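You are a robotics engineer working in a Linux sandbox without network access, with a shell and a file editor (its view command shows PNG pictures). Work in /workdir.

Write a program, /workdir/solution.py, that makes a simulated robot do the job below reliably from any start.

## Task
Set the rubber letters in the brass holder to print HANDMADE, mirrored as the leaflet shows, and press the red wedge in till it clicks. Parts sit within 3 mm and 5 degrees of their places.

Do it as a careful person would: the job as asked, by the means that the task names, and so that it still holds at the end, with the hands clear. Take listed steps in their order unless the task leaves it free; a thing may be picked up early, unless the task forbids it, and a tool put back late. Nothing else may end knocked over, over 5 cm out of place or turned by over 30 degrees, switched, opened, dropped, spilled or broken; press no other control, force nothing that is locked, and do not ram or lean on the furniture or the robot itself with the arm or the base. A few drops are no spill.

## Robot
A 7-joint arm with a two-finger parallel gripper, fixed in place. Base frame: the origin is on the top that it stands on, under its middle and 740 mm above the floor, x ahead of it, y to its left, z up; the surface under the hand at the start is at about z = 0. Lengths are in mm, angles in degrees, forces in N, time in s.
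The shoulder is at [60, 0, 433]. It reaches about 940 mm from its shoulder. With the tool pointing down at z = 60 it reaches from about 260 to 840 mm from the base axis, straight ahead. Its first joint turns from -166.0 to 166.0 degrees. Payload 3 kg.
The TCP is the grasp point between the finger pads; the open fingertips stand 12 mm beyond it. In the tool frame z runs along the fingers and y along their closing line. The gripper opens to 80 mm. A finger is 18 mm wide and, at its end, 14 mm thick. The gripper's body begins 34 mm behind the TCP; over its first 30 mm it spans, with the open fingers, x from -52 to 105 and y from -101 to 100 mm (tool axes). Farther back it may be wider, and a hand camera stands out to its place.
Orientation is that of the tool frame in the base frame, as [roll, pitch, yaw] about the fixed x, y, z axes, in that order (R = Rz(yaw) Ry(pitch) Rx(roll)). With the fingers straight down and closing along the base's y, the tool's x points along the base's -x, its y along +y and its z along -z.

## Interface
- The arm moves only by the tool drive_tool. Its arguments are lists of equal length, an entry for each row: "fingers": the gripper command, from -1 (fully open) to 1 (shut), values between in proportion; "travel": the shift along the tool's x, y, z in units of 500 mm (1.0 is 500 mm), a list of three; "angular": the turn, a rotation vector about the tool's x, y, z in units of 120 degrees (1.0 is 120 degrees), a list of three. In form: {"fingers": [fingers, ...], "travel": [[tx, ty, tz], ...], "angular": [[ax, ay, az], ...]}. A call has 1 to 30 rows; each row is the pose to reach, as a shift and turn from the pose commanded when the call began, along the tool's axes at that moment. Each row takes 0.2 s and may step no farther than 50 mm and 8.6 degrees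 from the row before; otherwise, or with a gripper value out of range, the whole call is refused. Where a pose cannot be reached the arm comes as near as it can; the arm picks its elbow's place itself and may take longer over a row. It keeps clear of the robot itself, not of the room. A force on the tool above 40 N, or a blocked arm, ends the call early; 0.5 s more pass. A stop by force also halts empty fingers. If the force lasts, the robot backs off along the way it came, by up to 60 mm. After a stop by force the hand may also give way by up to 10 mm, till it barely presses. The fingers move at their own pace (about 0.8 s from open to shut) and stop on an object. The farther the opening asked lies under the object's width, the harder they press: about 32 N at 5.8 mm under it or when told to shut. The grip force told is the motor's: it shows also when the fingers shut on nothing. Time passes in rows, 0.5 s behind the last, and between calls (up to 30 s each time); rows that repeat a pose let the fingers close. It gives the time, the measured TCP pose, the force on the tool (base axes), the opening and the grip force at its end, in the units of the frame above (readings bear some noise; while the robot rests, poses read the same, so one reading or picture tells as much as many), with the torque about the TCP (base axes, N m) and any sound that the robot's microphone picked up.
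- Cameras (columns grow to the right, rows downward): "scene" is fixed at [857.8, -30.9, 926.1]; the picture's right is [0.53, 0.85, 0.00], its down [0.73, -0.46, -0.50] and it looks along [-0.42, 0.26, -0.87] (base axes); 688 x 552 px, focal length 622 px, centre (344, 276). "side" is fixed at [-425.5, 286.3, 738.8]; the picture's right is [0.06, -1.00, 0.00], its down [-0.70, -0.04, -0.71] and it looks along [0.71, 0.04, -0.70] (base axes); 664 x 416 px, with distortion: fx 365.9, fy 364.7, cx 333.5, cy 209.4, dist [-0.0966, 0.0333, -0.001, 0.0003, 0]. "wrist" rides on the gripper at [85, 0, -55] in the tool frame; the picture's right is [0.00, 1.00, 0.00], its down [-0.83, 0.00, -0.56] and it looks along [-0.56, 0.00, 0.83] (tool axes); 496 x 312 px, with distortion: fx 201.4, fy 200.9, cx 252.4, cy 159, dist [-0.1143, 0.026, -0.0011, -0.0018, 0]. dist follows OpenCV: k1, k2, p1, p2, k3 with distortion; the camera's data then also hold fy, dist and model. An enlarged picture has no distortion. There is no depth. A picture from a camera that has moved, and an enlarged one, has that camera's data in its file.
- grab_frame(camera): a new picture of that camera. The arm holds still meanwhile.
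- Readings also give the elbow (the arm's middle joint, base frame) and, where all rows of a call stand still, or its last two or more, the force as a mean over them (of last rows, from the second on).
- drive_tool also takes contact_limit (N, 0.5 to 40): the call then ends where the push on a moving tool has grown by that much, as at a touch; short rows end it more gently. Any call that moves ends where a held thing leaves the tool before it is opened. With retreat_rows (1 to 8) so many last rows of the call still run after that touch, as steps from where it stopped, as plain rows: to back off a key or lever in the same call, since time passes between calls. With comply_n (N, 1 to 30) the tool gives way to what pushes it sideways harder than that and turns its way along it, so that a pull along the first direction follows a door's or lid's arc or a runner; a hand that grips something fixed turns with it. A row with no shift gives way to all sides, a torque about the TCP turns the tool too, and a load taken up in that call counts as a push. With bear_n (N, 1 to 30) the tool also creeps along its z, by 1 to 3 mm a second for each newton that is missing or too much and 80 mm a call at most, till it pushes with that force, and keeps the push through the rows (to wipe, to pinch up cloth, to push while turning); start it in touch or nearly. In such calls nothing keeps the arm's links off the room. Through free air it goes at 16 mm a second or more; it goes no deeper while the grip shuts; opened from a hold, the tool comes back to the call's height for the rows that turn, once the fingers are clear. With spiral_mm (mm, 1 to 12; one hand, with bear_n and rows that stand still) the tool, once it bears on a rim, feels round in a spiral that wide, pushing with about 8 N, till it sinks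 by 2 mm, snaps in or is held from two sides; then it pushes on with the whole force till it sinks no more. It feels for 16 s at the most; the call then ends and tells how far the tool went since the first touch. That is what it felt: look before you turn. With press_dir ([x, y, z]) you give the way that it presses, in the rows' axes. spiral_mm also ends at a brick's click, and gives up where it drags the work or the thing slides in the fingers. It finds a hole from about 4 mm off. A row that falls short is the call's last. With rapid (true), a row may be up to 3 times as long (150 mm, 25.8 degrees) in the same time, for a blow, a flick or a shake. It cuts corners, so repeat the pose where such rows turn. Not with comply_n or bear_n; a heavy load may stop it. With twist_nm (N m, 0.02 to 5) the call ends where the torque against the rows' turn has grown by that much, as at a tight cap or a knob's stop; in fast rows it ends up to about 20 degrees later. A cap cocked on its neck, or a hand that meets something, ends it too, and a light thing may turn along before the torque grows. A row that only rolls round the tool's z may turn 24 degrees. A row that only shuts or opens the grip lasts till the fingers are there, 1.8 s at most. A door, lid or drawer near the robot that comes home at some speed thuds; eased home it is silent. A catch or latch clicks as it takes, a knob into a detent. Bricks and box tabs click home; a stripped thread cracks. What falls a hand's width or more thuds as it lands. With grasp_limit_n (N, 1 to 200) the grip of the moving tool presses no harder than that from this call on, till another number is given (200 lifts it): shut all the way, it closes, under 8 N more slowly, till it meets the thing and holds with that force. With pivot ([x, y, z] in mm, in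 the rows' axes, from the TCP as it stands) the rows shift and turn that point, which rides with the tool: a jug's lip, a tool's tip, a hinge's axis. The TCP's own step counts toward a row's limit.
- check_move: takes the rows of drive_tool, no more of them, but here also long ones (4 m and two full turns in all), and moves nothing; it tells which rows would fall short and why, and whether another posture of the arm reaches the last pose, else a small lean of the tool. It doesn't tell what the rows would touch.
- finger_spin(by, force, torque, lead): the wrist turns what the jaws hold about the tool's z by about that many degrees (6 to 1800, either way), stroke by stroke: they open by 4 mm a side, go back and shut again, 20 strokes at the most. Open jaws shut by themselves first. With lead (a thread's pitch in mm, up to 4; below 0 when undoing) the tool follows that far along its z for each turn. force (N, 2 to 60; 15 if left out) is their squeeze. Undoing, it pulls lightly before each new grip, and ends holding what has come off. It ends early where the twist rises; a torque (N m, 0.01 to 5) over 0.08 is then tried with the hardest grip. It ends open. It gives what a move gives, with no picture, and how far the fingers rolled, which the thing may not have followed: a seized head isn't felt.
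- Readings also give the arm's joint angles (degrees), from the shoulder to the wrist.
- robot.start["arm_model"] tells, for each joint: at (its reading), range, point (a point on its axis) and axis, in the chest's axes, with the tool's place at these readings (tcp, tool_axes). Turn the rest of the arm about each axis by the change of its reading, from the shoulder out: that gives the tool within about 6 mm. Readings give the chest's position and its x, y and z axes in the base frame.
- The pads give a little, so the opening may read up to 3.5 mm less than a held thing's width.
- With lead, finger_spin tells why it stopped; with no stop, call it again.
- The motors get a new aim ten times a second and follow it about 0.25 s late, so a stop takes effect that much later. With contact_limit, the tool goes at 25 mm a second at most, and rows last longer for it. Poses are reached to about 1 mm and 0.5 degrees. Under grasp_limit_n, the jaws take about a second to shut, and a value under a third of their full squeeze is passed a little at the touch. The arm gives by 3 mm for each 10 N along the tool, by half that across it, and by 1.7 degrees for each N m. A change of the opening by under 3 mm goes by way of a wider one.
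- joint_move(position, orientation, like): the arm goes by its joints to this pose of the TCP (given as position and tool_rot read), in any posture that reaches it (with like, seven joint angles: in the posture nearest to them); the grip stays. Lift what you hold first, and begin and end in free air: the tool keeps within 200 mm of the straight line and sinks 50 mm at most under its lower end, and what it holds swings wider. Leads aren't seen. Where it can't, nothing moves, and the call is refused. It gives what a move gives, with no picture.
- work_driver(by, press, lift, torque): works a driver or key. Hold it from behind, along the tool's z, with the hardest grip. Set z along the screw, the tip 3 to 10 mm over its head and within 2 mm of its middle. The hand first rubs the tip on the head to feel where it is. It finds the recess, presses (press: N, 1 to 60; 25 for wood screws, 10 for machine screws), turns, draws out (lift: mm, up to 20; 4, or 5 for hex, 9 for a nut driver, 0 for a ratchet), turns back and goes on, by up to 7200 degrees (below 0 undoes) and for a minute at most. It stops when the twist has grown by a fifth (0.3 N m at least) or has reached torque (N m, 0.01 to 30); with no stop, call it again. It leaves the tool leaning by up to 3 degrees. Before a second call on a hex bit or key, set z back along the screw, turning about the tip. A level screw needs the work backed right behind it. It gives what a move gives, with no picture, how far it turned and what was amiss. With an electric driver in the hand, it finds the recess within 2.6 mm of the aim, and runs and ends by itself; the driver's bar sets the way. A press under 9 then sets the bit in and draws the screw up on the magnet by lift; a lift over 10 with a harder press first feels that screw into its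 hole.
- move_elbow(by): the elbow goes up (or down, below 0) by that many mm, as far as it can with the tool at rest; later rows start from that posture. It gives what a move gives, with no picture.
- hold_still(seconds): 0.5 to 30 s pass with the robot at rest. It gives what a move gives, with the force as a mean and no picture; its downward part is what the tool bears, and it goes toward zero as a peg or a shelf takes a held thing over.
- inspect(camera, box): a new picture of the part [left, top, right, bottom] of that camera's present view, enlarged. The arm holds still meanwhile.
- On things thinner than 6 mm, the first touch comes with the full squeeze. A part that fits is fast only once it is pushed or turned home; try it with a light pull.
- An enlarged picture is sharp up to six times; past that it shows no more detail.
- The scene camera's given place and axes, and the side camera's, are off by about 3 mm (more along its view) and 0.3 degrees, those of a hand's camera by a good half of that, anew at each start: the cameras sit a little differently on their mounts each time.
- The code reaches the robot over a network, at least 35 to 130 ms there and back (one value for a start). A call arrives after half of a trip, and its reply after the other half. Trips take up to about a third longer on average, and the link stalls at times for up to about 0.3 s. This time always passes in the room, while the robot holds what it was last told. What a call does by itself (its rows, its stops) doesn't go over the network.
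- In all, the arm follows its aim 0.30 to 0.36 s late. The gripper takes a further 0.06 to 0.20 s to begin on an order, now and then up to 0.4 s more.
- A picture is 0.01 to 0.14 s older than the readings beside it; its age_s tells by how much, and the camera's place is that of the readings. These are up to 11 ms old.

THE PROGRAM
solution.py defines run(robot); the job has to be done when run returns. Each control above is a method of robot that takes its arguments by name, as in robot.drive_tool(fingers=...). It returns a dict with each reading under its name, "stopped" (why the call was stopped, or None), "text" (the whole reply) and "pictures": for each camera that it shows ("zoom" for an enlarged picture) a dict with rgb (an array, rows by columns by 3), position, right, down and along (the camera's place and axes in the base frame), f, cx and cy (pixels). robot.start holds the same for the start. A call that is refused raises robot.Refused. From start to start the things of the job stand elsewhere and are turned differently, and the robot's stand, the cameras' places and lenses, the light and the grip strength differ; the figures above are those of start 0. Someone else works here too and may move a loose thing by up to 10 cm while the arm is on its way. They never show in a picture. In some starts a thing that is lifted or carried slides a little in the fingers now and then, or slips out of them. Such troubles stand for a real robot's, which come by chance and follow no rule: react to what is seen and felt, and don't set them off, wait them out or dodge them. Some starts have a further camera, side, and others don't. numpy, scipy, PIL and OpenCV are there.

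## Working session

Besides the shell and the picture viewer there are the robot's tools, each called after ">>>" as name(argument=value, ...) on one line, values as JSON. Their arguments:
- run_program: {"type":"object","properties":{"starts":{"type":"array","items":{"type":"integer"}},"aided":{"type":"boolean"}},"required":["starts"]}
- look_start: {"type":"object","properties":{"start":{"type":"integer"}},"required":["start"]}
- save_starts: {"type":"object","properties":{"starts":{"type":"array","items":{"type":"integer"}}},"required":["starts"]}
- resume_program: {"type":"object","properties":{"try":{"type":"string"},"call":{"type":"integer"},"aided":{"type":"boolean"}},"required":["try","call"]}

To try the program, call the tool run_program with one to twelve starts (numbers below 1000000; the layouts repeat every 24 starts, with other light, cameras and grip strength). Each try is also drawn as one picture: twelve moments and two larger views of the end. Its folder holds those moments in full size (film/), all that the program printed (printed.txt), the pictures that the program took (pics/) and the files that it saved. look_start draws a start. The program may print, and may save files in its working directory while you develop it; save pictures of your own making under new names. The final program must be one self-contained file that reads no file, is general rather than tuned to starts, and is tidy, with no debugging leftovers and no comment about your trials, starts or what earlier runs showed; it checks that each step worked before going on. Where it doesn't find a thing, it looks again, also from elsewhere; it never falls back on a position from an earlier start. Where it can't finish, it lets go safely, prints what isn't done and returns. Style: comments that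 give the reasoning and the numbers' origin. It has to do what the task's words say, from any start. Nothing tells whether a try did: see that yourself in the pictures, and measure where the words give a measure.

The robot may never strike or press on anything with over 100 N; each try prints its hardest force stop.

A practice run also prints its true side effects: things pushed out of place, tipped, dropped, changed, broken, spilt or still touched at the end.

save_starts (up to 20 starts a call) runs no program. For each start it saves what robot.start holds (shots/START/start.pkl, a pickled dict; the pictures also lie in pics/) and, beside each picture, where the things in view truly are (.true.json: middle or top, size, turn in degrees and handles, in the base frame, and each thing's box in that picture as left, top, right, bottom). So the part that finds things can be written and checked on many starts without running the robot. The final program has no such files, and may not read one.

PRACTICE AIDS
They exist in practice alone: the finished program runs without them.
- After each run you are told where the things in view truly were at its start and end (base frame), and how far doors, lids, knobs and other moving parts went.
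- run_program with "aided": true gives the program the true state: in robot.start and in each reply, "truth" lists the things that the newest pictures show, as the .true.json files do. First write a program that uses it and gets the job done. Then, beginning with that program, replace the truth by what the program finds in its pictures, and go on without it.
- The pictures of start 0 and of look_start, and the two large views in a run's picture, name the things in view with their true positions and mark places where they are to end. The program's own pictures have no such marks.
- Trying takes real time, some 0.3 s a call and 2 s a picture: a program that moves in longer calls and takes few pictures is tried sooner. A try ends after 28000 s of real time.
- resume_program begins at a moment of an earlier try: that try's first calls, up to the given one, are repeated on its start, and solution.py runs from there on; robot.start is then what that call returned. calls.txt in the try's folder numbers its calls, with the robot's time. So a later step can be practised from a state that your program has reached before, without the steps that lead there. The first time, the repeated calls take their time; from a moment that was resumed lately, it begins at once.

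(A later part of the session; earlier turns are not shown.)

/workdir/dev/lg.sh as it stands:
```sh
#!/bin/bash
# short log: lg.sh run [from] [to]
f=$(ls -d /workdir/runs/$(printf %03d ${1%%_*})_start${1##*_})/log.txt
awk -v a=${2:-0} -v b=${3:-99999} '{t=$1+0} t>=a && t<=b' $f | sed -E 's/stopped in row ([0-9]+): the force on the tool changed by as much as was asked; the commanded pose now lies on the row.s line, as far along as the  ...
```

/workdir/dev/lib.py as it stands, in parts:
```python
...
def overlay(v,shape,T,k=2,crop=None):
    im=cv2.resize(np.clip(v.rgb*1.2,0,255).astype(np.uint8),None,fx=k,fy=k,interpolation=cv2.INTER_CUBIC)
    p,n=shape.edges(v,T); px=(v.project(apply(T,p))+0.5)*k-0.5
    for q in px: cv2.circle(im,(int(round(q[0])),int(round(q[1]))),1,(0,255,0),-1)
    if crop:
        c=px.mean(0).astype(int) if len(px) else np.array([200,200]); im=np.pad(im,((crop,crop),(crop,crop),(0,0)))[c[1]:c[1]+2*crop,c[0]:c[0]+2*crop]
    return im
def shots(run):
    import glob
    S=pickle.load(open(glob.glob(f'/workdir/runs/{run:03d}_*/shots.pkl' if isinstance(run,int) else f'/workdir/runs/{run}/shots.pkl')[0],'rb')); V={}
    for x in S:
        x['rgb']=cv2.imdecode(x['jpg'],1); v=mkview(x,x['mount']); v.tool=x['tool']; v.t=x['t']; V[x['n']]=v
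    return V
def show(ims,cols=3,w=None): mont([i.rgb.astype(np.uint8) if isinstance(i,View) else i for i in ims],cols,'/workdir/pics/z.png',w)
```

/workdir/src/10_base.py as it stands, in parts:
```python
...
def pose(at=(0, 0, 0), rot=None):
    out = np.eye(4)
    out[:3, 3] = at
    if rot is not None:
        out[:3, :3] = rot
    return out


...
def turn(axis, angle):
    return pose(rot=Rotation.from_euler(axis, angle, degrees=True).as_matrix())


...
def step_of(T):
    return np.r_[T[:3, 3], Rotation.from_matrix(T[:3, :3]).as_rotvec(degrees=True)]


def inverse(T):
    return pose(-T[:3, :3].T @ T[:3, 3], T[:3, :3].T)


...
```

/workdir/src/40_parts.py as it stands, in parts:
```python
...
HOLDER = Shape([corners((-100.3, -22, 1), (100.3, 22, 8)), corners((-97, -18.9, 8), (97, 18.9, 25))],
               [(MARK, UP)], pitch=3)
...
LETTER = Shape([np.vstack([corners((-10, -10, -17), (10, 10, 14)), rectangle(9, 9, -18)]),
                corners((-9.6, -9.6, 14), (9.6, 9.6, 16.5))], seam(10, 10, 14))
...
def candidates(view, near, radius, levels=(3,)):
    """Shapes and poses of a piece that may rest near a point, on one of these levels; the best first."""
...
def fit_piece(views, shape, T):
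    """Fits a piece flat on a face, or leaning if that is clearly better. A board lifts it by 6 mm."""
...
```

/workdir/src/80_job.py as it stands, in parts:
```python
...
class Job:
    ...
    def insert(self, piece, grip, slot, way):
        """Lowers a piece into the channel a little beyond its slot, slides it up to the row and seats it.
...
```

View /workdir/pics/z.png

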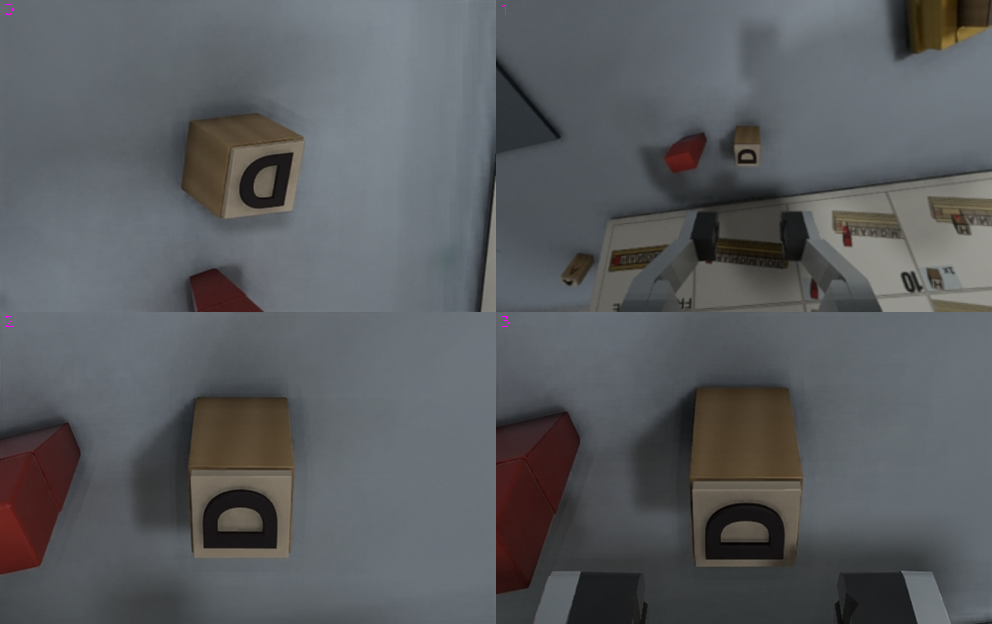

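```bash
cd /workdir; SKIP='^ ?[0-9.]+ (bring|see_hold|advance|confirm \(|seated \(|look|take ->|find_holder|examine.*None \(\)|fit |TRAVEL)' W=165 dev/lg.sh 14_0 30 900 | head -100; grep -c TRAVEL runs/014_start0/log.txt; grep REFUSED runs/014_start0/log.txt | cut -c1-200 | head
```

```text
 32.7 track_holder -> True [248.4 230.9 0 0 0. -77.4] err [1.4 0.9] -0.4
 32.7 calibrate ()
 44.5 calibrate -> True 
 44.5 take_stock ()
 44.5 search ([328.1 251.9 0. ], ., 130)
 49.2 examine ([172.9 226.4 15. ], 18.86) -> None (<A [176.5 227.6 18.4] up[0.0, 0, 1.0]>)
 49.2 examine ([202.6 405.8 15. ], 17.96) -> None (<H [206. 402.5 19.1] up[0, -0.01, 1.0]>)
 49.2 examine ([439.6 365.5 15. ], 17.19) -> None (<A [438.6 363.7 16.1] up[0, 0.0, 1.0]>)
 49.2 examine ([ 32.2 285.1 15. ], 16.42) -> None (<S? [ 28.8 282.8 20.4] up[-0.11, -0.01, 0.99]>)
 49.2 examine ([360.1 191. 15. ], 16.26) -> None (<D [359.6 191.1 17.2] up[0.0, 0, 1.0]>)
 59.9 examine ([687.8 249.9 15. ], 20.40) -> None (<None? [679.4 255.2 20.8] up[0, 0.0, 1.0]>)
 59.9 examine ([680. 210.8 15. ], 19.71) -> None (<wedge? [674.8 214.1 23.9] up[0.0, 0.01, 1.0]>)
 59.9 examine ([681.9 321.9 15. ], 19.14) -> None (<R [679.3 326.4 21. ] up[-0.01, 0.0, 1.0]>)
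 59.9 examine ([ 24.8 349.1 15. ], 13.94) -> None (<None? [ 16.4 350.8 22.9] up[0.02, 0.0, 1.0]>)
 59.9 study (<None? [679.4 255.2 20.8] up[0, 0.0, 1.0]>)
 73.3 see (<None? [679.4 255.2 20.8] up[0, 0.0, 1.0]>) -> True <O [673. 258.9 24.5] up[0.02, -0.01, 1.0]> truth ter o err [-1. -0.1 0.5]
 73.3 study (<None? [ 16.4 350.8 22.9] up[0.02, 0.0, 1.0]>)
 82.0 see (<None? [ 16.4 350.8 22.9] up[0.02, 0.0, 1.0]>) -> True <T [ 18.1 351.6 21.1] up[0.01, 0, 1.0]> truth ter t err [-1.9 0.6 -2.9]
 82.0 search -> False 
 82.0 search ([328.1 251.9 0. ], .)
 88.0 examine ([-92.5 316.8 15. ], 19.42) -> None (<None? [-105.4 319.7 6.4] up[1.0, 0.0, -0.0]>)
 88.0 examine ([ 23.6 509.9 15. ], 17.99) -> None (<None? [ 23.3 509. 16.9] up[0, 0, -1.0]>)
 88.0 study (<None? [-105.4 319.7 6.4] up[1.0, 0.0, -0.0]>)
 96.5 see (<None? [-105.4 319.7 6.4] up[1.0, 0.0, -0.0]>) -> True <D [-101.9 318.7 8.8] up[1.0, 0, -0.02]> truth ter d err [ 0.1 0.7 -1.2]
 96.5 study (<None? [ 23.3 509. 16.9] up[0, 0, -1.0]>)
 108.9 see (<None? [ 23.3 509. 16.9] up[0, 0, -1.0]>) -> True <None? [ 20.4 511.9 13.9] up[-0.01, 0.01, -1.0]> truth ter e err [ 0.4 0.9 -4.1]
 117.7 see (<None? [ 20.4 511.9 13.9] up[-0.01, 0.01, -1.0]>) -> True <None? [ 19.6 511.3 15. ] up[0.01, -0.01, 1.0]> truth ter e err [-0.4 0.3 -3. ]
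 126.1 see (<None? [ 19.6 511.3 15. ] up[0.01, -0.01, 1.0]>) -> True <E [ 19.6 511.3 18.3] up[-0.01, 0.01, 1.0]> truth ter e err [-0.4 0.3 0.3]
 133.5 examine ([764.8 294. 15. ], 13.16) -> None (<None? [774.5 304.5 20.6] up[0.0, 0.0, 1.0]>)
 133.5 study (<None? [774.5 304.5 20.6] up[0.0, 0.0, 1.0]>)
 139.6 see (<None? [774.5 304.5 20.6] up[0.0, 0.0, 1.0]>) -> True <M [782.5 310.9 16.5] up[-0.02, 0.02, 1.0]> truth ter m err [ 1.5 -0.1 -1.5]
 168.0 examine ([666.3 433.1 15. ], 16.28) -> None (<N? [667. 432.3 16. ] up[0, 0, 1.0]>)
 168.0 search -> True 
 168.0 drag_holder ()
 177.7 track_holder -> True [246.3 229.9 0 0 0 -77.3] err [-0.7 -0.1] -0.3
 177.7 holder_drag -> (Grip(w38 [-30. 0 24. 178.5 0. 23.5] J[ 80. 22. -20. 159. -13. 11. -29.]), [15. 0. 0.]) 
 198.3 force [240.0, 259.9, 24.3] [3.8, 1.1, 1.0]
 199.9 STOP touch r5 [243.7, 259.3, 24.2] [1.6, -0.3, 0.6] 37.8 []
 210.9 track_holder -> True [250.3 229.3 0 0 0 -77.4] err [0.3 0.3] -0.4
 210.9 study (<E [ 19.6 511.3 18.3] up[-0.01, 0.01, 1.0]>)
 210.9 grip -> Grip(w20 [ 0. 0. 15. 180. 0. 0.] J[ 96. 32. -1. 131. 0 17. 101.]) 
 210.9 take (<E [ 19.6 511.3 18.3] up[-0.01, 0.01, 1.0]>, Grip(w20 [ 0. 0. 15. 180. 0. 0.] J[ 96. 32. -1. 131. 0 17. 101.]))
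 225.8 see (<E [ 19.6 511.3 18.3] up[-0.01, 0.01, 1.0]>) -> True <E [ 19.7 511.3 18.1] up[0, 0.0, 1.0]> truth ter e err [-0.3 0.3 0.1]
 230.3 see (<E [ 19.7 511.3 18.1] up[0, 0.0, 1.0]>) -> True <E [ 19.8 511.6 18.1] up[0.01, 0.01, 1.0]> truth ter e err [-0.2 0.6 0.1]
 243.7 place -> Place([233.3 305.9 27. 0 0 -77.4] True) 
 251.4 track_holder -> True [250.3 229.5 0 0 0 -77.3] err [0.3 0.5] -0.3
 251.4 place -> Place([233. 306.1 27. 0 0 -77.3] True) 
 257.8 insert (<E [ 19.8 511.6 18.1] up[0.01, 0.01, 1.0]>, Grip(w20 [ 1.7 0 14.9 180. 0. -1.1] J[ 96. 32. -1. 131. 0 17. 101.]), [-78.5 0. 27. 0. 0. 0. ], (([ 0. 0. 
 273.5 STOP touch r7 [234.1, 304.6, 49.9] [-0.4, -1.0, -0.7] 19.2 []
 277.3 STOP touch r11 [233.8, 304.8, 42.0] [-1.2, -1.9, 0.7] 19.2 []
 284.4 insert -> True 
 284.4 seated -> <E [232.8 306.3 26.9] up[0.02, 0.0, 1.0]> 
 284.4 confirm -> True 
 284.4 drag_holder ()
 288.8 track_holder -> True [250. 229.3 0 0 0 -77.4] err [0. 0.3] -0.4
 288.8 holder_drag -> (Grip(w38 [-30. 0. 24. 178.5 0 23.5] J[ 80. 22. -20. 159. -13. 11. -29.]), [15. 0. 0.]) 
 308.4 force [243.7, 258.8, 23.5] [4.1, 1.1, -0.1]
 310.9 STOP touch r4 [247.9, 258.3, 23.4] [6.3, -0.8, -0.2] 38.1 []
 322.8 track_holder -> True [254.2 228.5 0 0 0 -77.8] err [ 0.2 -0.5] 0.2
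 322.8 study (<D [359.6 191.1 17.2] up[0.0, 0, 1.0]>)
 322.8 grip -> Grip(w20 [ 2. 0. 13. 180. 0. 0.] J[ 33. 22. 0 159. 0. -1. -109.]) 
 322.8 take (<D [359.6 191.1 17.2] up[0.0, 0, 1.0]>, Grip(w20 [ 2. 0. 13. 180. 0. 0.] J[ 33. 22. 0 159. 0. -1. -109.]))
 333.8 see (<D [359.6 191.1 17.2] up[0.0, 0, 1.0]>) -> True <None? [359. 190. 14.7] up[-0.01, 0.03, 1.0]> truth ter d err [ 0. 0 -3.3]
 336.6 take_stock ()
 336.6 search ([328.1 251.9 0. ], ., 130)
 346.2 search -> False 
 346.2 search ([328.1 251.9 0. ], .)
 550.2 search -> False 
 550.2 search_holder ()
 563.4 POSTURE DIFFERS [ 44.6 -0.2 1.7 162.7 17. 32. -161.4] [ 19.1 -0.4 27.2 162.7 17.3 32.1 -161.7]
 563.4 track_holder -> True [254.5 229.2 0 0 0 -77.6] err [0.5 0.2] 0.4
 563.4 drag_holder ()
 594.7 track_holder -> True [254.4 228.4 0 0 0 -77.7] err [ 0.4 -0.6] 0.3
 594.7 holder_drag -> (Grip(w38 [ 30. 0. 24. 0 -165. -0.] J[ 48. 21. 3. 156. 121. 13. 7.]), [15. 0. 0.]) 
 616.4 force [260.6, 199.5, 24.2] [3.0, 3.3, 0.5]
 617.5 force [260.6, 199.5, 24.2] [1.1, 3.0, 1.2]
 619.0 STOP touch r5 [264.1, 198.4, 24.1] [2.6, -0.1, 2.6] 38.2 []
 632.6 track_holder -> True [256.7 227.2 0 0 0 -77.4] err [-0.3 -0.8] -0.4
 632.6 study (<D [-101.9 318.7 8.8] up[1.0, 0, -0.02]>)
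 632.6 grip -> Grip(w36 [ 9. 0 0. -64.3 -76.6 76.6] J[ 96. 25. 14. 151. -40. 18. -163.]) 
 632.6 take (<D [-101.9 318.7 8.8] up[1.0, 0, -0.02]>, Grip(w36 [ 9. 0 0. -64.3 -76.6 76.6] J[ 96. 25. 14. 151. -40. 18. -163.]))
 650.0 see (<D [-101.9 318.7 8.8] up[1.0, 0, -0.02]>) -> True <None? [-103. 318.5 10.3] up[0, 1.0, -0.02]> truth ter d err [-1. 0.5 0.3]
 654.1 take_stock ()
 654.1 search ([328.1 251.9 0. ], ., 130)
 674.2 search -> False 
 674.2 search ([328.1 251.9 0. ], .)
 825.1 POSTURE DIFFERS [ 11.6 25.3 -7.2 132.6 1.4 -11.6 4.6] [ 9.2 25.3 -1. 131.7 21.6 -11.4 -14.1]
 850.7 POSTURE DIFFERS [ 108.7 0 3.1 151.1 32. 56.1 -152.7] [ 91.8 -0.2 19.9 151.3 32.1 56.1 -152.8]
 861.4 search -> False 
 861.4 search_holder ()
 875.0 track_holder -> True [257.2 227.4 0 0 0 -77.3] err [ 0.2 -0.6] -0.3
 875.0 examine ([245.6 279.1 27.9], 20, (9, 25)) -> None (<None? [250.1 297.2 37.8] up[-0.09, 0.01, 1.0]>)
 875.0 drag_holder ()
 899.7 track_holder -> True [256.6 227.2 0 0 0 -77.4] err [-0.4 -0.8] -0.4
 899.7 holder_drag -> (Grip(w38 [ 0. 0. 24. 180. 0. -0.] J[ 49. 22. 0 168. 0. -10. -53.]), [15. 0. 0.]) 
115
```

```bash
cd /workdir; cat > /tmp/a.py <<'EOF'
import sys; sys.path.insert(0,'/workdir/dev')
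from lib import *
V=shots('014_start14')
T=pose((445,395,18))@turn('z',77)
for ns in ([16],[88],[89],[16,88],[88,89],[16,88,89]):
    vs=[V[n] for n in ns]
    for T0 in (T,pose((443.7,394.9,16.7))@turn('z',77)):
        F,s=fit_piece(vs,LETTER,T0); print(ns,step_of(inverse(T)@F),round(s,2))
for c in candidates(V[88],np.array([443.7,394.9,16.7]),12,(0,)): print(c[0],c[2][:3,3],c[2][2,:3])
show([overlay(V[n],LETTER,T,2,230) for n in (16,88,89)],3)
EOF
python3 /tmp/a.py
```

```text
[16] [ 1.38  0.03 -2.71  0.55  0.7   0.1 ] 0.77
[16] [ 1.46 -0.04 -2.95  0.67  0.74  0.25] 0.79
[88] [-0.14 -0.77 -0.33 -0.29  0.94  0.24] 0.85
[88] [-0.02 -0.76 -0.58 -0.35  0.97  0.2 ] 0.86
[89] [ 0.33 -0.5  -0.29 -0.24  0.91  0.47] 0.9
[89] [ 0.3  -0.5  -0.27 -0.19  0.9   0.54] 0.9
[16, 88] [ 1.92 -0.38 -4.04  0.68  1.14  0.51] 0.77
[16, 88] [ 1.97 -0.44 -4.15  0.74  1.19  0.65] 0.79
[88, 89] [-0.47 -0.7   0.38 -0.3   0.75 -0.  ] 0.86
[88, 89] [-0.45 -0.69  0.36 -0.26  0.78  0.07] 0.85
[16, 88, 89] [ 1.77 -0.33 -3.45  0.65  0.77  0.64] 0.71
[16, 88, 89] [ 1.75 -0.31 -3.44  0.7   0.79  0.74] 0.71
0.856672064244226 [445.74 394.78  17.51] [-0.02 -0.01  1.  ]
0.8513753702853993 [445.56 393.65  16.66] [ 0.01  0.   -1.  ]
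0.8475064078888476 [445.68 394.61  17.84] [ 0.   -0.02  1.  ]
0.8387832165360773 [445.53 393.63  16.67] [ 0.   -0.01 -1.  ]
0.7583432518623627 [446.08 398.83  14.43] [-0.92  0.02 -0.39]
```

View /workdir/pics/z.png

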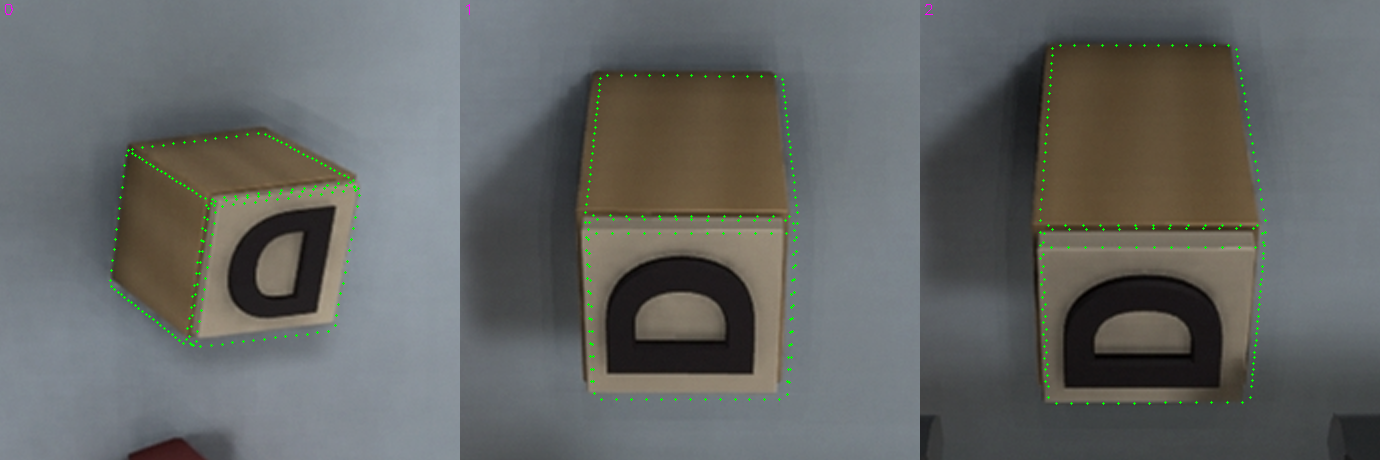

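```bash
cd /workdir; sed -n '72,84p' runs/014_start3/calls.txt; awk '$2>175 && $2<205' runs/014_start0/calls.txt; cat > /tmp/x1.py <<'EOF'

def run(robot):
    np.set_printoptions(precision=1,suppress=True,linewidth=200)
    def tool(r): return pose(r['position'],Rotation.from_euler('xyz',r['tool_rot'],degrees=True).as_matrix())
    r=robot.start; print(r['position'],r['tool_rot'],r['joint angles'])
    ori=[-179.84,-29.62,-88.18]; like=[96.7,16.5,2.5,162.3,5.5,30.8,1.9]
    for p in ([16.3,230.2,107.1],[16.3,240,107.1],[16.3,250,107.1],[16.3,230,127],[16.3,270,107],[16.3,270,137],[16.3,300,137]):
        try:
            r=robot.joint_move(position=p,orientation=ori,like=like); print(p,'ok',r['joint angles']); break
        except robot.Refused as e: print(p,'refused',e)
    for p in ([16.3,230.2,107.1],[16.3,246,80],[16.3,246,65],[16.3,230,40]):
        G=pose(p,Rotation.from_euler('xyz',ori,degrees=True).as_matrix()); st=step_of(inverse(tool(r))@G)
        rows=np.outer(np.arange(1,11)/10,st)
        k=dict(fingers=[0.2]*10,travel=(rows[:,:3]/500).tolist(),angular=(rows[:,3:]/120).tolist())
        print(robot.check_move(**k)['text'][:500])
        r=robot.drive_tool(contact_limit=5,**k); print(p,r['position'],r['tool_rot'],r['joint angles'],r['stopped']); print([l for l in r['text'].splitlines() if 'short' in l or 'near' in l])
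EOF
cat src/10_base.py /tmp/x1.py > solution.py
```

```text
72 121.3 s grab_frame
73 121.5 s inspect
74 125.5 s drive_tool
75 126.7 s drive_tool
76 128.6 s joint_move
77 131.0 s drive_tool
78 132.2 s drive_tool
79 134.6 s drive_tool
80 135.8 s drive_tool
81 138.1 s drive_tool
82 139.2 s drive_tool
83 141.6 s drive_tool
84 142.8 s drive_tool
87 176.0 s joint_move
88 177.7 s joint_move
89 177.8 s inspect
90 180.9 s drive_tool
91 182.1 s drive_tool
92 184.0 s joint_move
93 186.0 s joint_move
94 186.1 s grab_frame
95 193.1 s drive_tool
96 195.3 s drive_tool
97 197.2 s drive_tool
98 198.3 s drive_tool
99 199.9 s drive_tool
100 201.1 s drive_tool
101 202.3 s drive_tool
102 204.2 s drive_tool
```

>>> resume_program(try="014_start3", call=76, aided=true)

```text
start 3: the program ran to its end; ended at 144 s after 10 calls; force stops 0; side effects: none; picture: runs/015_start3/film.png
truly, at the start (base frame, mm): brass letter holder middle [317.0, 115.0, 13.0], turned 90.0 degrees; rubber letter e middle [16.0, 227.0, 24.0], turned 92.0 degrees; rubber letter d middle [441.0, 114.0, 18.0], turned -132.0 degrees; rubber letter a middle [706.0, 461.0, 18.0], turned -90.0 degrees; rubber letter m middle [495.0, 224.0, 18.0], turned -26.0 degrees; rubber letter d middle [260.0, 346.0, 18.0], turned -100.0 degrees; rubber letter n middle [257.0, 232.0, 18.0], turned 36.0 degrees; rubber letter a middle [485.0, 329.0, 18.0], turned -152.0 degrees; rubber letter h middle [108.0, 487.0, 18.0], turned -150.0 degrees; red wedge middle [781.0, 347.0, 7.0], turned -168.0 degrees; second letter board middle [675.0, 234.0, 9.0], turned -3.0 degrees; rubber letter o middle [733.0, 196.0, 24.0], turned -3.0 degrees; rubber letter r middle [737.0, 266.0, 24.0], turned -3.0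 degrees; rubber letter s middle [112.0, 222.0, 24.0], turned -3.0 degrees; word stamp leaflet middle [358.0, 519.0, 133.0], turned 2.0 degrees
truly, at the end (base frame, mm): brass letter holder middle [317.0, 115.0, 13.0], turned 90.0 degrees; rubber letter e middle [16.0, 227.0, 24.0], turned 92.0 degrees; rubber letter d middle [441.0, 114.0, 18.0], turned -132.0 degrees; rubber letter a middle [706.0, 461.0, 18.0], turned -90.0 degrees; rubber letter m middle [495.0, 224.0, 18.0], turned -26.0 degrees; rubber letter d middle [260.0, 346.0, 18.0], turned -100.0 degrees; rubber letter n middle [257.0, 232.0, 18.0], turned 36.0 degrees; rubber letter a middle [485.0, 329.0, 18.0], turned -152.0 degrees; rubber letter h middle [108.0, 487.0, 18.0], turned -150.0 degrees; red wedge middle [781.0, 347.0, 7.0], turned -168.0 degrees; rubber letter s middle [112.0, 222.0, 24.0], turned -3.0 degrees; first letter board middle [114.0, 257.0, 6.0], turned -3.0 degrees; rubber letter t middle [115.0, 292.0, 24.0], turned -3.0 degrees; word stamp leaflet middle [358.0, 519.0, 133.0], turned 2.0 degrees
[19.5, 336.6, 165.1] [174.7, -12.8, -22.9] [93.1, 6.9, 4.3, 158.4, -19.5, 27.1, -40.8]
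[16.3, 230.2, 107.1] refused it found no way there; nothing moved
[16.3, 240, 107.1] ok [93.3, 17.1, 4.9, 160.7, 2.8, 31.7, 3.7]
every row is in reach
[16.3, 230.2, 107.1] [16.2, 231.8, 107.0] [-179.7, -29.6, -88.0] [93.2, 16.7, 5.2, 162.1, 3.0, 30.8, 3.6] None
[]
every row is in reach
[16.3, 246, 80] [16.1, 245.4, 79.9] [-179.7, -29.6, -88.5] [93.1, 23.7, 4.6, 157.9, 2.2, 28.0, 4.1] None
[]
every row is in reach
[16.3, 246, 65] [16.2, 246.6, 64.7] [179.7, -29.5, -88.3] [92.6, 27.2, 4.7, 156.6, 2.1, 25.7, 3.6] None
[]
every row is in reach
[16.3, 230, 40] [16.0, 229.3, 40.5] [-179.7, -29.7, -88.1] [94.8, 32.4, 3.5, 156.8, 2.8, 20.5, 3.4] None
[]
```

```bash
cd /workdir; cat > /tmp/x1.py <<'EOF'

def run(robot):
    np.set_printoptions(precision=1,suppress=True,linewidth=200)
    def tool(r): return pose(r['position'],Rotation.from_euler('xyz',r['tool_rot'],degrees=True).as_matrix())
    r=robot.start; print(r['position'],r['tool_rot'],r['joint angles'],r['opening'],r['force'])
    def go(d,n,**o):
        nonlocal r
        st=step_of(inverse(tool(r))@pose(d)@tool(r)); rows=np.outer(np.arange(1,n+1)/n,st)
        r=robot.drive_tool(fingers=[1.0]*n,travel=(rows[:,:3]/500).tolist(),angular=(rows[:,3:]/120).tolist(),**o)
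        print(d,r['position'],r['force'],r['moment'],r['opening'],r['stopped'])
    for i in range(4): go((2,0,0),2)
    go((10,0,0),10,contact_limit=25)
    go((0,0,4),4)
    go((0,0,4),4)
    go((-10,0,0),5,contact_limit=10)
    go((0,0,-10),10,contact_limit=20)
EOF
cat src/10_base.py /tmp/x1.py > solution.py
```

```text
(no output)
```

>>> resume_program(try="014_start0", call=98, aided=true)

```text
start 0: the program ran to its end; ended at 210 s after 9 calls; force stops 0; side effects: type holder is still touched; picture: runs/016_start0/film.png
truly, at the start (base frame, mm): brass letter holder middle [247.0, 230.0, 13.0], turned -77.0 degrees; rubber letter e middle [20.0, 511.0, 18.0], turned 175.0 degrees; rubber letter d middle [359.0, 190.0, 18.0], turned -39.0 degrees; rubber letter a middle [438.0, 363.0, 18.0], turned -45.0 degrees; rubber letter m middle [781.0, 311.0, 18.0], turned 59.0 degrees; rubber letter d middle [-102.0, 318.0, 10.0], turned 9.0 degrees; rubber letter n middle [668.0, 431.0, 18.0], turned 127.0 degrees; rubber letter a middle [175.0, 226.0, 18.0], turned 64.0 degrees; rubber letter h middle [204.0, 402.0, 18.0], turned 35.0 degrees; red wedge middle [668.0, 219.0, 28.0], turned -61.0 degrees; word stamp leaflet middle [337.0, 565.0, 133.0], turned -2.0 degrees; rubber letter t middle [20.0, 351.0, 24.0], turned 11.0 degrees; rubber letter s middle [33.0, 282.0, 24.0], turned 11.0 degrees; first letter board middle [26.0, 316.0, 6.0], turned 11.0 degrees; second letter board middle [614.0, 294.0, 9.0], turned 0.0 degrees; rubber letter r middle [673.0, 329.0, 24.0], turned 0.0 degrees
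truly, at the end (base frame, mm): brass letter holder middle [255.0, 230.0, 13.0], turned -77.0 degrees; rubber letter e middle [20.0, 511.0, 18.0], turned 175.0 degrees; rubber letter d middle [359.0, 190.0, 18.0], turned -39.0 degrees; rubber letter a middle [438.0, 363.0, 18.0], turned -45.0 degrees; rubber letter m middle [781.0, 311.0, 18.0], turned 59.0 degrees; rubber letter d middle [-102.0, 318.0, 10.0], turned 9.0 degrees; rubber letter n middle [668.0, 431.0, 18.0], turned 127.0 degrees; rubber letter a middle [175.0, 226.0, 18.0], turned 64.0 degrees; rubber letter h middle [204.0, 402.0, 18.0], turned 35.0 degrees; red wedge middle [668.0, 219.0, 28.0], turned -61.0 degrees; rubber letter s middle [33.0, 282.0, 24.0], turned 11.0 degrees; first letter board middle [26.0, 316.0, 6.0], turned 11.0 degrees; rubber letter t middle [20.0, 351.0, 24.0], turned 11.0 degrees; word stamp leaflet middle [337.0, 565.0, 133.0], turned -2.0 degrees; second letter board middle [614.0, 294.0, 9.0], turned 0.0 degrees; rubber letter o middle [674.0, 259.0, 24.0], turned 0.0 degrees
[240.2, 260.0, 24.8] [-179.9, -14.9, -77.2] [75.7, 38.1, -15.2, 153.0, -14.6, 1.3, -25.6] 37.6 [0.2, 2.8, 0.2]
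(2, 0, 0) [240.6, 259.7, 24.7] [-0.7, 2.0, 0.7] [0.1, 0.29, -0.15] 37.6 None
(2, 0, 0) [242.5, 259.5, 24.6] [-5.4, 1.7, 1.9] [-0.3, -0.03, -0.15] 38.1 None
(2, 0, 0) [244.2, 259.4, 24.7] [-6.8, -0.7, 2.1] [-0.28, -0.12, -0.17] 38.1 None
(2, 0, 0) [246.0, 259.5, 24.6] [-7.2, 0.2, 4.2] [-0.2, -0.15, -0.19] 38.1 None
(10, 0, 0) [257.4, 259.2, 24.5] [-4.4, 0.4, -0.2] [-0.25, -0.15, -0.25] 38.1 None
(0, 0, 4) [258.3, 259.4, 25.6] [-0.5, -1.3, -9.7] [0.21, 0.08, -0.03] 38.0 None
(0, 0, 4) [257.4, 259.2, 28.7] [1.9, 0.4, -9.0] [0.27, 0.06, 0.01] 38.0 None
(-10, 0, 0) [248.3, 260.0, 30.0] [0.4, 0.6, -9.5] [0.09, 0.0, 0.19] 38.0 None
(0, 0, -10) [248.1, 260.1, 24.7] [5.6, -1.3, 7.7] [-0.27, 0.17, -0.13] 38.0 None
```

```bash
cd /workdir; cat > /tmp/a.py <<'EOF'
import sys; sys.path.insert(0,'/workdir/dev')
from lib import *
V=shots('013_start19'); H=pose((511.1,301.1,0))@turn('z',-159.2)
W=shots('014_start14'); H2=pose((322,255,0))@turn('z',-75)
show([overlay(V[54],HOLDER,H,2)[:,200:800],overlay(V[46],HOLDER,H,2)[:,200:800],overlay(V[113],HOLDER,H,2)[:,200:800],overlay(W[69],HOLDER,H2,2)[:,200:800]],2)
EOF
python3 /tmp/a.py
```

```text
(no output)
```

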